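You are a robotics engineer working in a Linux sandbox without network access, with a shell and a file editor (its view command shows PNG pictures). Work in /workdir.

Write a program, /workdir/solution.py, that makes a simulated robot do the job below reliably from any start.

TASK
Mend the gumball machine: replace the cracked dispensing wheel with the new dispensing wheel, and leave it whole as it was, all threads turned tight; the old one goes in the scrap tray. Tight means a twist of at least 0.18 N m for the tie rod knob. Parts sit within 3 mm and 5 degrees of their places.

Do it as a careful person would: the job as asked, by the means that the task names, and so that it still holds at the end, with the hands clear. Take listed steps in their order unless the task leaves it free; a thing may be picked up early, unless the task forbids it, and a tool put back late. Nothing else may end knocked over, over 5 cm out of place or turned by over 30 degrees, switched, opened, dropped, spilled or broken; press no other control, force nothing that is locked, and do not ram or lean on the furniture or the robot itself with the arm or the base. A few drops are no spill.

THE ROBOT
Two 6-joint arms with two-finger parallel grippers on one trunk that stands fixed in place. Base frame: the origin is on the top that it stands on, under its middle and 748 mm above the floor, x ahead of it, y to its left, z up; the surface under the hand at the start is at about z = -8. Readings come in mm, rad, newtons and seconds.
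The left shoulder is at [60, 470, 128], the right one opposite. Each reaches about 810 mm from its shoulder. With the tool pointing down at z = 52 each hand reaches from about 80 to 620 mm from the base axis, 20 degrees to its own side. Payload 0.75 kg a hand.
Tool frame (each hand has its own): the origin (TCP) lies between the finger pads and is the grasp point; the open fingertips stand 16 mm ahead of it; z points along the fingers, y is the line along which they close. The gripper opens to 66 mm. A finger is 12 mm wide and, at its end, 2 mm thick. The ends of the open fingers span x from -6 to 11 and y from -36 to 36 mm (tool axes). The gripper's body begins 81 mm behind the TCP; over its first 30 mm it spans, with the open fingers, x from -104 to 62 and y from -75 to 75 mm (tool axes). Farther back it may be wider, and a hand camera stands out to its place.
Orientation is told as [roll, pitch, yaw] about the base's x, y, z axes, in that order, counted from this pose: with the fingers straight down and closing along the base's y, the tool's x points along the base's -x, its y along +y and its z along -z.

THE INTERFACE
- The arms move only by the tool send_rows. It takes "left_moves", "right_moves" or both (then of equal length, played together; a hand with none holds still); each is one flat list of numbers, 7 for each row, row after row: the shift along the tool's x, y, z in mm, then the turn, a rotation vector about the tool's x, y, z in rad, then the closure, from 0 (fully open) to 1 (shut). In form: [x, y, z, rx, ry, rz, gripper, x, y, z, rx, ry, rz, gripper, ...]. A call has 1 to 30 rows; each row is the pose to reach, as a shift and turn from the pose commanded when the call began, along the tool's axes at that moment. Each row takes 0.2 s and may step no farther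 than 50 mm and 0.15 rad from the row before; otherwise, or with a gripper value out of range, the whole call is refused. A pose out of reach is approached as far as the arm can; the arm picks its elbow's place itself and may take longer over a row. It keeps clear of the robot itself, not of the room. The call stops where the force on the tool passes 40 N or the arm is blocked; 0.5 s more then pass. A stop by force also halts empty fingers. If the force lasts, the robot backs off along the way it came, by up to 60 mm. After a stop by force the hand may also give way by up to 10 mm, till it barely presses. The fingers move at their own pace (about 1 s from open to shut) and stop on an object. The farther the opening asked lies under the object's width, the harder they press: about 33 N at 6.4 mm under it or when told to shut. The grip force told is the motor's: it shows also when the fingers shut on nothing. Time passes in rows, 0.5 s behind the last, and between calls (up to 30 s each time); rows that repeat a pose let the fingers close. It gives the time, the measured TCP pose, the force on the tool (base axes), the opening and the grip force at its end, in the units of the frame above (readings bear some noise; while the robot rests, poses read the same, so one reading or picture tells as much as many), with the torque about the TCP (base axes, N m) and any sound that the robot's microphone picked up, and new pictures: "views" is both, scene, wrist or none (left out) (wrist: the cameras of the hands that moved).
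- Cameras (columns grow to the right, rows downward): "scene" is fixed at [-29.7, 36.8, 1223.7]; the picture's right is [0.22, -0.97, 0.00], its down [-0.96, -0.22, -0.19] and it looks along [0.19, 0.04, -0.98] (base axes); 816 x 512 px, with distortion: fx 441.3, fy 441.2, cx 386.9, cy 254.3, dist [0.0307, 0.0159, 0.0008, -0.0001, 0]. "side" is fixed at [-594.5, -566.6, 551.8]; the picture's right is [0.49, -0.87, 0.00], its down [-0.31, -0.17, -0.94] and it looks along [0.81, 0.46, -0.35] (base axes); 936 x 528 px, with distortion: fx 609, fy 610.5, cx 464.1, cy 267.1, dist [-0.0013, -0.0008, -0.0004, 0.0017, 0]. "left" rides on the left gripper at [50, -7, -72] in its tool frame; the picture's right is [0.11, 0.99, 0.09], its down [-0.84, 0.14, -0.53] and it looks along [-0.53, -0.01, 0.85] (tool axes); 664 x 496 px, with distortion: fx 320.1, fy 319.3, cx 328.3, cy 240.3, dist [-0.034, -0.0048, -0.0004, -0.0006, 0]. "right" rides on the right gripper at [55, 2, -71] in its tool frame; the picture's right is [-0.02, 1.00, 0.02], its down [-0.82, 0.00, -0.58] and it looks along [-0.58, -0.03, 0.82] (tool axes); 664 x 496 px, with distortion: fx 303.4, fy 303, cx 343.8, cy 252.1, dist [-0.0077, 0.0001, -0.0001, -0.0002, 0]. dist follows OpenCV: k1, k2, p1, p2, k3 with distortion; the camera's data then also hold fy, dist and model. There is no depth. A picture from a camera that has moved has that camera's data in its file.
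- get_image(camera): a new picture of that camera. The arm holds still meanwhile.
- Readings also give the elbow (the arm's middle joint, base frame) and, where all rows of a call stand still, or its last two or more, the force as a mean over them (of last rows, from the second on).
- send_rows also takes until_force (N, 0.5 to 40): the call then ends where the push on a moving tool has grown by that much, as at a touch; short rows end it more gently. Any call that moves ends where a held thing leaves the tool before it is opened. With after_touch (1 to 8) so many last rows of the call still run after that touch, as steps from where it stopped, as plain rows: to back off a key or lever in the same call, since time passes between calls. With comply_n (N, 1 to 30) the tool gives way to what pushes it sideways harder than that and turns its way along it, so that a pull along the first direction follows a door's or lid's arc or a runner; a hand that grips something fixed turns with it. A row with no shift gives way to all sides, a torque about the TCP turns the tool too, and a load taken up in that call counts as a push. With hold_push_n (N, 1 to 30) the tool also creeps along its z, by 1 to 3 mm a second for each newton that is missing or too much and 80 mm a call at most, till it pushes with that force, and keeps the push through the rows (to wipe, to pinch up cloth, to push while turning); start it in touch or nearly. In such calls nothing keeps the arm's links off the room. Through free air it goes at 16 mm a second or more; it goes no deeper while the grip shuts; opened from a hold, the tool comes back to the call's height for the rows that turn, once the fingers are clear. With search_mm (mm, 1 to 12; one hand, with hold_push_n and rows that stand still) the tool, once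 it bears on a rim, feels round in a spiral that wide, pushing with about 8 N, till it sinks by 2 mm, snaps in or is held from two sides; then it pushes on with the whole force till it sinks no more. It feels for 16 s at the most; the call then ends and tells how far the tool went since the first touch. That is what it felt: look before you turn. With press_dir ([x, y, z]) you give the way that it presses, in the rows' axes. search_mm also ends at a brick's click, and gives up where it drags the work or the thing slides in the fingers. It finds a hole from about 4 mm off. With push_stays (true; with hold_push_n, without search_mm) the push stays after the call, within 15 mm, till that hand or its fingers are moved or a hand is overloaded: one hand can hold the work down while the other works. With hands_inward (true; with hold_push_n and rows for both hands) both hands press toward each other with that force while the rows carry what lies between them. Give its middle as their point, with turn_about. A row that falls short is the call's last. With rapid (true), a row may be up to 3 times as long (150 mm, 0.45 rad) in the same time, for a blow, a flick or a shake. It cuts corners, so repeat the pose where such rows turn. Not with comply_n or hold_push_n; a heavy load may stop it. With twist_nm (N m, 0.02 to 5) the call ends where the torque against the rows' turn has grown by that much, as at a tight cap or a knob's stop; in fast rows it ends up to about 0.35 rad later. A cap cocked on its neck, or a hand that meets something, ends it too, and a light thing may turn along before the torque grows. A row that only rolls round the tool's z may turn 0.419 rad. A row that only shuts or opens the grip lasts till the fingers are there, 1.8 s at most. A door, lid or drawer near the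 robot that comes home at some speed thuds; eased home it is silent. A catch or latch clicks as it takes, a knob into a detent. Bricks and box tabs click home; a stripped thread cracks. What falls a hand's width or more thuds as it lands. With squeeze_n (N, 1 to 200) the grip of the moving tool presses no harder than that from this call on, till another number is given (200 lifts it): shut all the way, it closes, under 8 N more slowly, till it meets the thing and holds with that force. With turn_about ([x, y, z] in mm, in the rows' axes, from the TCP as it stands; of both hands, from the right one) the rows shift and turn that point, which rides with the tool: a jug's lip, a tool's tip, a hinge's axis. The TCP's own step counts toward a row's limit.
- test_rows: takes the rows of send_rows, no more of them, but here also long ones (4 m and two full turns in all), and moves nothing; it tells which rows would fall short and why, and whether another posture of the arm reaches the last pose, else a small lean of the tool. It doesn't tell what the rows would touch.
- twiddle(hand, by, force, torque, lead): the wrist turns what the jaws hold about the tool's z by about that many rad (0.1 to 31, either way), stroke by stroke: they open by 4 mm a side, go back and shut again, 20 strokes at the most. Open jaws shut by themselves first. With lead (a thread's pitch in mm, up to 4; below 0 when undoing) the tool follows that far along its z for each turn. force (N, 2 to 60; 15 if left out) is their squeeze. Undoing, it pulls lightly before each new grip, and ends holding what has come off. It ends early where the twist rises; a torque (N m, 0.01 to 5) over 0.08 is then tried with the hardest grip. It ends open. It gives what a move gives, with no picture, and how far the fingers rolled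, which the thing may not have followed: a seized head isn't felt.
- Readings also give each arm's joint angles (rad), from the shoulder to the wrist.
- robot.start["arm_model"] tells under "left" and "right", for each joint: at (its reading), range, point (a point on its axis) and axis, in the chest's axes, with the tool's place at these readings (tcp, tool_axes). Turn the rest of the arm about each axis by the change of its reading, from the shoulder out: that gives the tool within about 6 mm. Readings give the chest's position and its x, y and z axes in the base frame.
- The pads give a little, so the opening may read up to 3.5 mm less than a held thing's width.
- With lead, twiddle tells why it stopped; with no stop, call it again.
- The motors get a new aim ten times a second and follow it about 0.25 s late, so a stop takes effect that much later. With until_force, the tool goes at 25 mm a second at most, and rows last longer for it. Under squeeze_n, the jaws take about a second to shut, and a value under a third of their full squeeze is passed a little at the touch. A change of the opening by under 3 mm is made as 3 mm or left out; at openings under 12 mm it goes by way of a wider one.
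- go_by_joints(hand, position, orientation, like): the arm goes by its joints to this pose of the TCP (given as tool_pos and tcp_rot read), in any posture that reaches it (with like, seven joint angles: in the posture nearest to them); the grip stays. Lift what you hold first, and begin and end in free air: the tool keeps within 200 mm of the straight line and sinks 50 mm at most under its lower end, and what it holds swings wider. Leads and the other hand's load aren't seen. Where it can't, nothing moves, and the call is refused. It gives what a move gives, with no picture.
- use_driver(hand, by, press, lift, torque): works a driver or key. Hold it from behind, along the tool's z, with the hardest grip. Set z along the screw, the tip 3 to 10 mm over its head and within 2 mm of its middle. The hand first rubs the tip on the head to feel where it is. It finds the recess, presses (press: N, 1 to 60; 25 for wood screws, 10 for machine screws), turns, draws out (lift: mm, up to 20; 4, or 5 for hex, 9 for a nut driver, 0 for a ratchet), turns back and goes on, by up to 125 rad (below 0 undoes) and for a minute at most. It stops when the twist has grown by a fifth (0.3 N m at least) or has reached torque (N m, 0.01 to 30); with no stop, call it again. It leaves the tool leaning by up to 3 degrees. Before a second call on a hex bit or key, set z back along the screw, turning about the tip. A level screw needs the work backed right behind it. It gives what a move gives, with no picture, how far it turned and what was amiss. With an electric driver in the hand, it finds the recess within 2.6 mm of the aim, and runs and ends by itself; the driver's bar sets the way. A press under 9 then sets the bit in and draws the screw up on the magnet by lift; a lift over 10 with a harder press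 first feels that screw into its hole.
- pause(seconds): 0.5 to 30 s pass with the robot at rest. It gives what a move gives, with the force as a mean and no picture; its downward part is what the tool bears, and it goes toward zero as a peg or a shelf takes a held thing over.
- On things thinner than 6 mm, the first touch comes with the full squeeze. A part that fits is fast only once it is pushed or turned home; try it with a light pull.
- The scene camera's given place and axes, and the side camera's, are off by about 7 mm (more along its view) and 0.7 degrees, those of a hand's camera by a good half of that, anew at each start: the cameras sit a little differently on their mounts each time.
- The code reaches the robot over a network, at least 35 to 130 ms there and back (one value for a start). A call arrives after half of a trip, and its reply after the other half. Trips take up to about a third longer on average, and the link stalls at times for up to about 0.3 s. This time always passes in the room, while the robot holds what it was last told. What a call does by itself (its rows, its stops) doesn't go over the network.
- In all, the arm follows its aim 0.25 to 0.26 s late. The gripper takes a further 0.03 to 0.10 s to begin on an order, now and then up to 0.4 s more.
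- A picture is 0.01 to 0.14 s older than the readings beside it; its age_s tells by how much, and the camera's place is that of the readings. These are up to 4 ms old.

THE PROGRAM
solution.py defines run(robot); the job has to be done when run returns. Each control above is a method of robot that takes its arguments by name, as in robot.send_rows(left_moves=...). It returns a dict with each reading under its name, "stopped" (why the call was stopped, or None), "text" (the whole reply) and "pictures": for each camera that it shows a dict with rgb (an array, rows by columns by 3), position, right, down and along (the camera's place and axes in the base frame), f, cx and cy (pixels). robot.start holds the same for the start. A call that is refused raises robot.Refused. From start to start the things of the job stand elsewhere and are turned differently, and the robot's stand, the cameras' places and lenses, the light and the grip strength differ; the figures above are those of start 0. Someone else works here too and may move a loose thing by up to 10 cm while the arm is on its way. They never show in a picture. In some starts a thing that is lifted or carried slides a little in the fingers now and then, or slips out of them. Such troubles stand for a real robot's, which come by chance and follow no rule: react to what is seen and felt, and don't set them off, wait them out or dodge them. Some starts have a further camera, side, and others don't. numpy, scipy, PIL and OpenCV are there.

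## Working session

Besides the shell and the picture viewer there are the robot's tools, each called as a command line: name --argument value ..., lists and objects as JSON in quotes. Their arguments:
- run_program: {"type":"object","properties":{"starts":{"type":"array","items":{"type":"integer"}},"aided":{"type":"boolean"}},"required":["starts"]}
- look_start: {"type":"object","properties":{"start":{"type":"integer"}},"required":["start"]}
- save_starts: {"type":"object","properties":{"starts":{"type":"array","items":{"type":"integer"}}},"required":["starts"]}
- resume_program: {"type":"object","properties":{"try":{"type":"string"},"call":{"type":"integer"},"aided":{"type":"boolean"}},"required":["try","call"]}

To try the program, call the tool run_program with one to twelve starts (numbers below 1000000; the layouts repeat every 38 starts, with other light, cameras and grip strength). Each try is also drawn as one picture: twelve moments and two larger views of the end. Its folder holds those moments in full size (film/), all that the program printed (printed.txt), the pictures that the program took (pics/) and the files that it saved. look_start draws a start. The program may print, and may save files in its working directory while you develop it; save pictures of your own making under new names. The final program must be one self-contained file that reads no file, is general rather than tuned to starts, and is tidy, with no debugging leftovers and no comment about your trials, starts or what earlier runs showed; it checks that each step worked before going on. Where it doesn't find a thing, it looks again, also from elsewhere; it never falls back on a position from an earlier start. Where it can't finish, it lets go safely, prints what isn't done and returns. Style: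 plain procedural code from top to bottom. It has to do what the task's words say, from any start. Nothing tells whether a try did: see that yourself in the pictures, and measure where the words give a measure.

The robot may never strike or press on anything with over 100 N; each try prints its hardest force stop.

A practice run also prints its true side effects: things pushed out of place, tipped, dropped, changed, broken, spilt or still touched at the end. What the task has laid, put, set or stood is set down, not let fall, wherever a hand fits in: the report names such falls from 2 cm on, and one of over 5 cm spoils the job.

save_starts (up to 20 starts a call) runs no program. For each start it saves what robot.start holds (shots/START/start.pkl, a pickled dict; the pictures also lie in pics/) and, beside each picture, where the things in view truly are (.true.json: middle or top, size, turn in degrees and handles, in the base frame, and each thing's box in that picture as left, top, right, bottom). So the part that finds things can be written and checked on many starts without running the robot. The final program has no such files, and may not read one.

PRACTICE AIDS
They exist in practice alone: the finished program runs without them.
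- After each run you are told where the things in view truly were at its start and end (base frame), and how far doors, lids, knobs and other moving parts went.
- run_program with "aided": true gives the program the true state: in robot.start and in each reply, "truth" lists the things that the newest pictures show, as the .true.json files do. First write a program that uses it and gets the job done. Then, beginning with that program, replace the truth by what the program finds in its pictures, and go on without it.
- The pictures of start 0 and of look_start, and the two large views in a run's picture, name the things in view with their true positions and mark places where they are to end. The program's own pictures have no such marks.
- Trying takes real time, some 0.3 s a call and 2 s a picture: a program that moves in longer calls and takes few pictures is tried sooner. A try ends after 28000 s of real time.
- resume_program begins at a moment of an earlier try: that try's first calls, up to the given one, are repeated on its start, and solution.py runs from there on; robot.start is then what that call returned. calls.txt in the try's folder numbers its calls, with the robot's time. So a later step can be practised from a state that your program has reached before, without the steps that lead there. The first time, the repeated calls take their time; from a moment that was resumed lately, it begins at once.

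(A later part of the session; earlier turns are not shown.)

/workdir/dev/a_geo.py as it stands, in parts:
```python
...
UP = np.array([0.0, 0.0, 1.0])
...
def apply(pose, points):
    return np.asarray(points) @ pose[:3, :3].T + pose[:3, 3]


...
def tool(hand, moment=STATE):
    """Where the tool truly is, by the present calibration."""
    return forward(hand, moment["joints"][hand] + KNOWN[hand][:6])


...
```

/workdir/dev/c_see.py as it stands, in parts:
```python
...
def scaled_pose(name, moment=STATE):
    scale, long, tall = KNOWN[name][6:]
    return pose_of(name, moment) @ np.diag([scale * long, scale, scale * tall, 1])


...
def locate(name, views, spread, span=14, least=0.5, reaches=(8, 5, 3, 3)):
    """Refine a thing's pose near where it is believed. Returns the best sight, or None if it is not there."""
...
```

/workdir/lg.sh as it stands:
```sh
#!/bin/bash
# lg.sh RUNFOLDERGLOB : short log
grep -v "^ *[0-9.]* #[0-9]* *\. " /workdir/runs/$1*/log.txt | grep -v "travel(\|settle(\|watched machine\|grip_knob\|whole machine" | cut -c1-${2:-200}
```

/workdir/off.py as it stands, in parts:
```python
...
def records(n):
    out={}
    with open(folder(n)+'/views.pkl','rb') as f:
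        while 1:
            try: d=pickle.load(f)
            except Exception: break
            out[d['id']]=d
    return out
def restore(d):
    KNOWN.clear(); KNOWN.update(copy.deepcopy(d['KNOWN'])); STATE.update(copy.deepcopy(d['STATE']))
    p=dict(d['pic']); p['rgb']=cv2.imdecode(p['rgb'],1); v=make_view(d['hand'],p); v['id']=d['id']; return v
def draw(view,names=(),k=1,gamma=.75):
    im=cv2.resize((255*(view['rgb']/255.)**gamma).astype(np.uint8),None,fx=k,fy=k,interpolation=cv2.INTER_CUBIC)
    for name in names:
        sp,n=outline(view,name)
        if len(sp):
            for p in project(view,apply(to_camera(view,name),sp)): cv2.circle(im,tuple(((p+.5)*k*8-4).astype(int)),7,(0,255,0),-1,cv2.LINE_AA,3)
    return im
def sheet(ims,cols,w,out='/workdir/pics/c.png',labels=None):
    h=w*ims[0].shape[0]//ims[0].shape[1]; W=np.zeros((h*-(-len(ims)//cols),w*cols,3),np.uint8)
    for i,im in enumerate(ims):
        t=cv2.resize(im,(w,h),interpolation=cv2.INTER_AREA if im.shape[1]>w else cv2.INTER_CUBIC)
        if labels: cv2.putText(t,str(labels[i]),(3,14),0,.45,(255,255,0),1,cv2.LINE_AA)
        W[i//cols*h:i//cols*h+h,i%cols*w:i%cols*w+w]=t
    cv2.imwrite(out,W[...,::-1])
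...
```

View /workdir/pics/c.png

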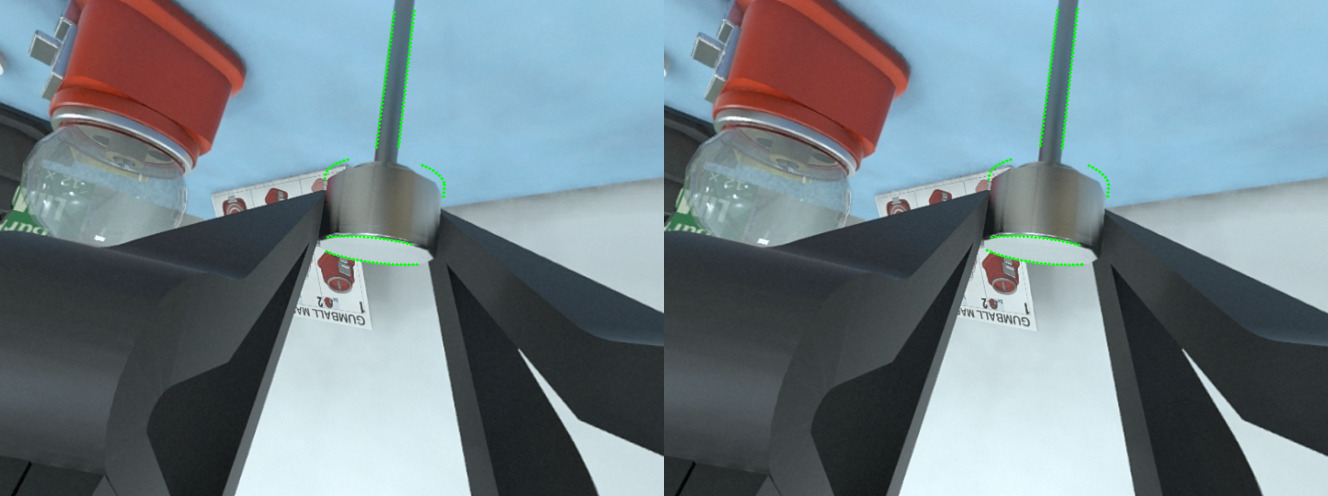

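View /workdir/runs/017_start0/film.png

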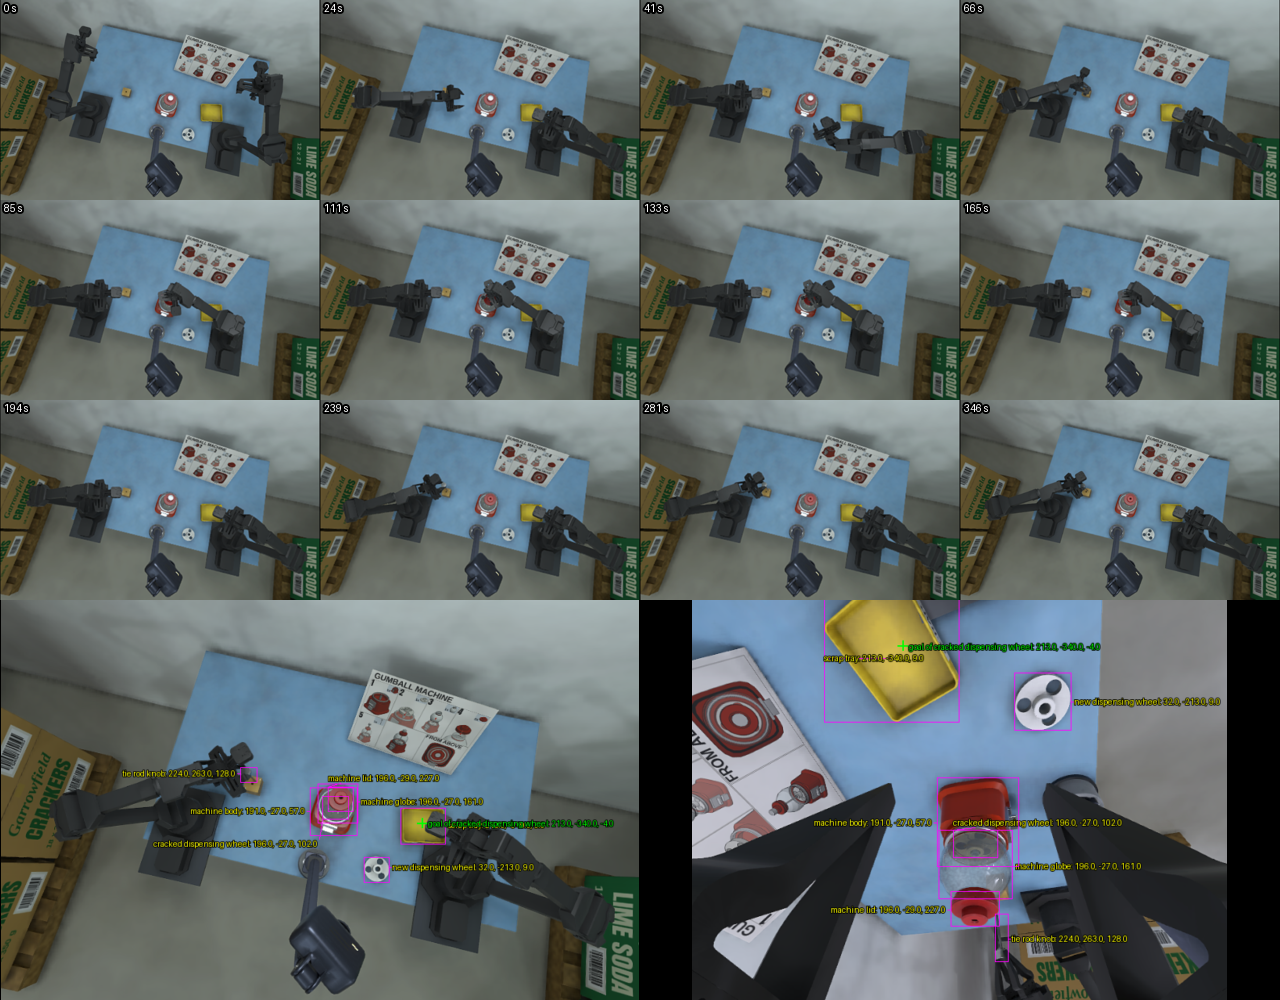

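```bash
cd /workdir
grep -n "take(right globe" -A14 runs/017_start3/log.txt | tail -15 | cut -c1-170 | sed 's/^[0-9]*-//' | sed 's/  */ /g'; grep -n "lower(right P\[ 158.3 -327.9" -A16 runs/017_start3/log.txt | cut -c1-170 | sed 's/^[0-9]*-//' | sed 's/  */ /g'
cat > t1.py <<'EOF'
from off import *
ims=[]
for run,i in (('017_start0',146),('017_start0',173),('017_start3',170),('017_start3',345)):
    R=records(run); v=restore(R[i]); s=locate('rod',[v],[3,3,4,.03,.03],20,.3)
    ims.append(draw(v,['rod'],3)[250:950,750:1450])
    print(apply(np.linalg.inv(tool(v['hand']))@scaled_pose('rod'),145*UP))
sheet(ims,2,600)
EOF
python3 t1.py
```

```text
454: 393.6 #296 take(right globe)
 393.6 #296 travel(right P[ 192.3 -207.3 145.2] h0.77 l0.45)
 396.2 #297 . r n9 P[ 191.6 -205.8 145.4] h0.76 l0.45 F[1.0, -1.1, 2.4] T[-0.06, 0.05, 0.02] gap 65.5 gf 0 
 396.2 #298 recognize(globe v298 ) -> sight(0.85 n145) [217.9 -182.2 -3.1 | 0.0 0.0 -10.1 | 0.896 1.00 1.00] ERR [ 1.9 -2.2 1.1] yaw 80.0 tilt 0
 396.2 #298 settle(right P[ 204.4 -195.3 115.5] h0.77 l0.45 2.00)
 397.9 #299 . r n5 P[ 204.6 -193.3 114.6] h0.77 l0.45 F[-0.8, 1.0, 3.1] T[-0.07, 0.04, 0.01] gap 65.5 gf 0 
 397.9 #299 settle(right P[ 217.3 -182.8 110.5] h0.77 l0.45 1.10 5.00)
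 399.3 #300 . r n4 P[ 217.6 -181. 108.3] h0.76 l0.45 F[-2.4, -3.4, -0.4] T[-0.09, 0.01, -0.07] gap 65.5 gf 0 
 400.1 #301 . r n1 P[ 217.8 -182.3 108.3] h0.77 l0.44 F[-0.6, -0.1, -3.3] T[0.06, -0.01, -0.01] gap 65.5 gf 0 
 401.6 #302 . r n1 P[ 218.3 -182.7 109.2] h0.77 l0.44 F[0.2, 0.1, -0.2] T[-0.01, 0.01, 0.0] gap 55.6 gf 33 
 401.6 #302 lift(right globe)
 402.8 #303 . r n3 P[ 217.9 -182.6 121. ] h0.77 l0.44 F[-0.2, 0.7, -3.2] T[0.04, -0.02, -0.06] gap 55.6 gf 33 
 402.8 #303 into_machine(right globe)
 402.8 #303 put(right globe [0.08] 3.50 )
 402.8 #303 travel(right P[160.3 14.9 229.3] h1.02 l0.44)
259: 241.3 #175 lower(right P[ 158.3 -327.9 147.3] h2.53 l0.80 )
 242.1 #176 . r n1 P[ 157.1 -328.3 188.7] h2.53 l0.80 F[-0.1, -0.2, 1.1] T[0.02, 0.08, 0.01] gap 26.8 gf 33 
 242.8 #177 . r n1 P[ 158. -328. 186.7] h2.53 l0.79 F[0.0, 0.2, 1.2] T[0.04, 0.09, -0.02] gap 26.8 gf 33 
 243.6 #178 . r n1 P[ 157.9 -328. 184.2] h2.53 l0.80 F[1.3, -0.5, 2.1] T[0.03, 0.03, -0.01] gap 26.8 gf 33 
 244.4 #179 . r n1 P[ 158.2 -328.2 181.2] h2.53 l0.80 F[0.3, 0.1, 1.4] T[-0.08, 0.05, 0.0] gap 26.8 gf 34 
 245.1 #180 . r n1 P[ 158.1 -328.2 178.4] h2.52 l0.80 F[0.0, -1.0, 1.3] T[-0.06, 0.06, 0.01] gap 26.8 gf 33 
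 245.9 #181 . r n1 P[ 158.4 -327.8 174.7] h2.52 l0.80 F[1.9, -1.2, 1.4] T[-0.11, 0.04, 0.0] gap 26.8 gf 33 
 247.6 #182 . r n6 P[ 158.3 -327.7 152.2] h2.52 l0.80 F[0.5, 0.1, 1.3] T[0.0, 0.12, -0.05] gap 26.8 gf 33 
 248.4 #183 . r n1 P[ 157.4 -328.1 148.9] h2.53 l0.79 F[0.4, 0.6, 1.1] T[0.02, 0.11, -0.05] gap 26.8 gf 33 
 249.2 #184 . r n1 P[ 158.2 -327.8 146.5] h2.53 l0.80 F[0.6, -1.4, 5.1] T[-0.29, -0.02, 0.04] gap 26.8 gf 33 
 250.0 #185 . r n1 P[ 158.2 -327.3 146.4] h2.52 l0.81 F[-2.2, -4.2, 16.6] T[-0.37, 0.11, -0.04] gap 26.8 gf 33 
 250.7 #186 . r n1 P[ 158.3 -327.3 146.4] h2.52 l0.81 F[0.3, -1.5, 10.0] T[-0.33, 0.08, 0.02] gap 26.8 gf 33 
 250.7 #186 lower -> -0.87 
 252.7 #187 . r n1 P[ 158.3 -327.4 146.4] h2.52 l0.81 F[-0.4, 0.8, 1.2] T[0.05, 0.04, 0.01] gap 48.6 gf 0 
 254.9 #188 . r n8 P[ 187. -346.5 180.3] h2.53 l0.81 F[-2.5, 0.7, -1.6] T[0.09, -0.07, -0.02] gap 48.6 gf 0 
 254.9 #188 into_stand -> True 
 254.9 #188 find_free_spot(right lid)
[ 7.55 -0.46  7.15]
[ 7.75 -0.51  6.78]
[ 8.31 -0.09  8.89]
[ 9.   -3.03 56.79]
```

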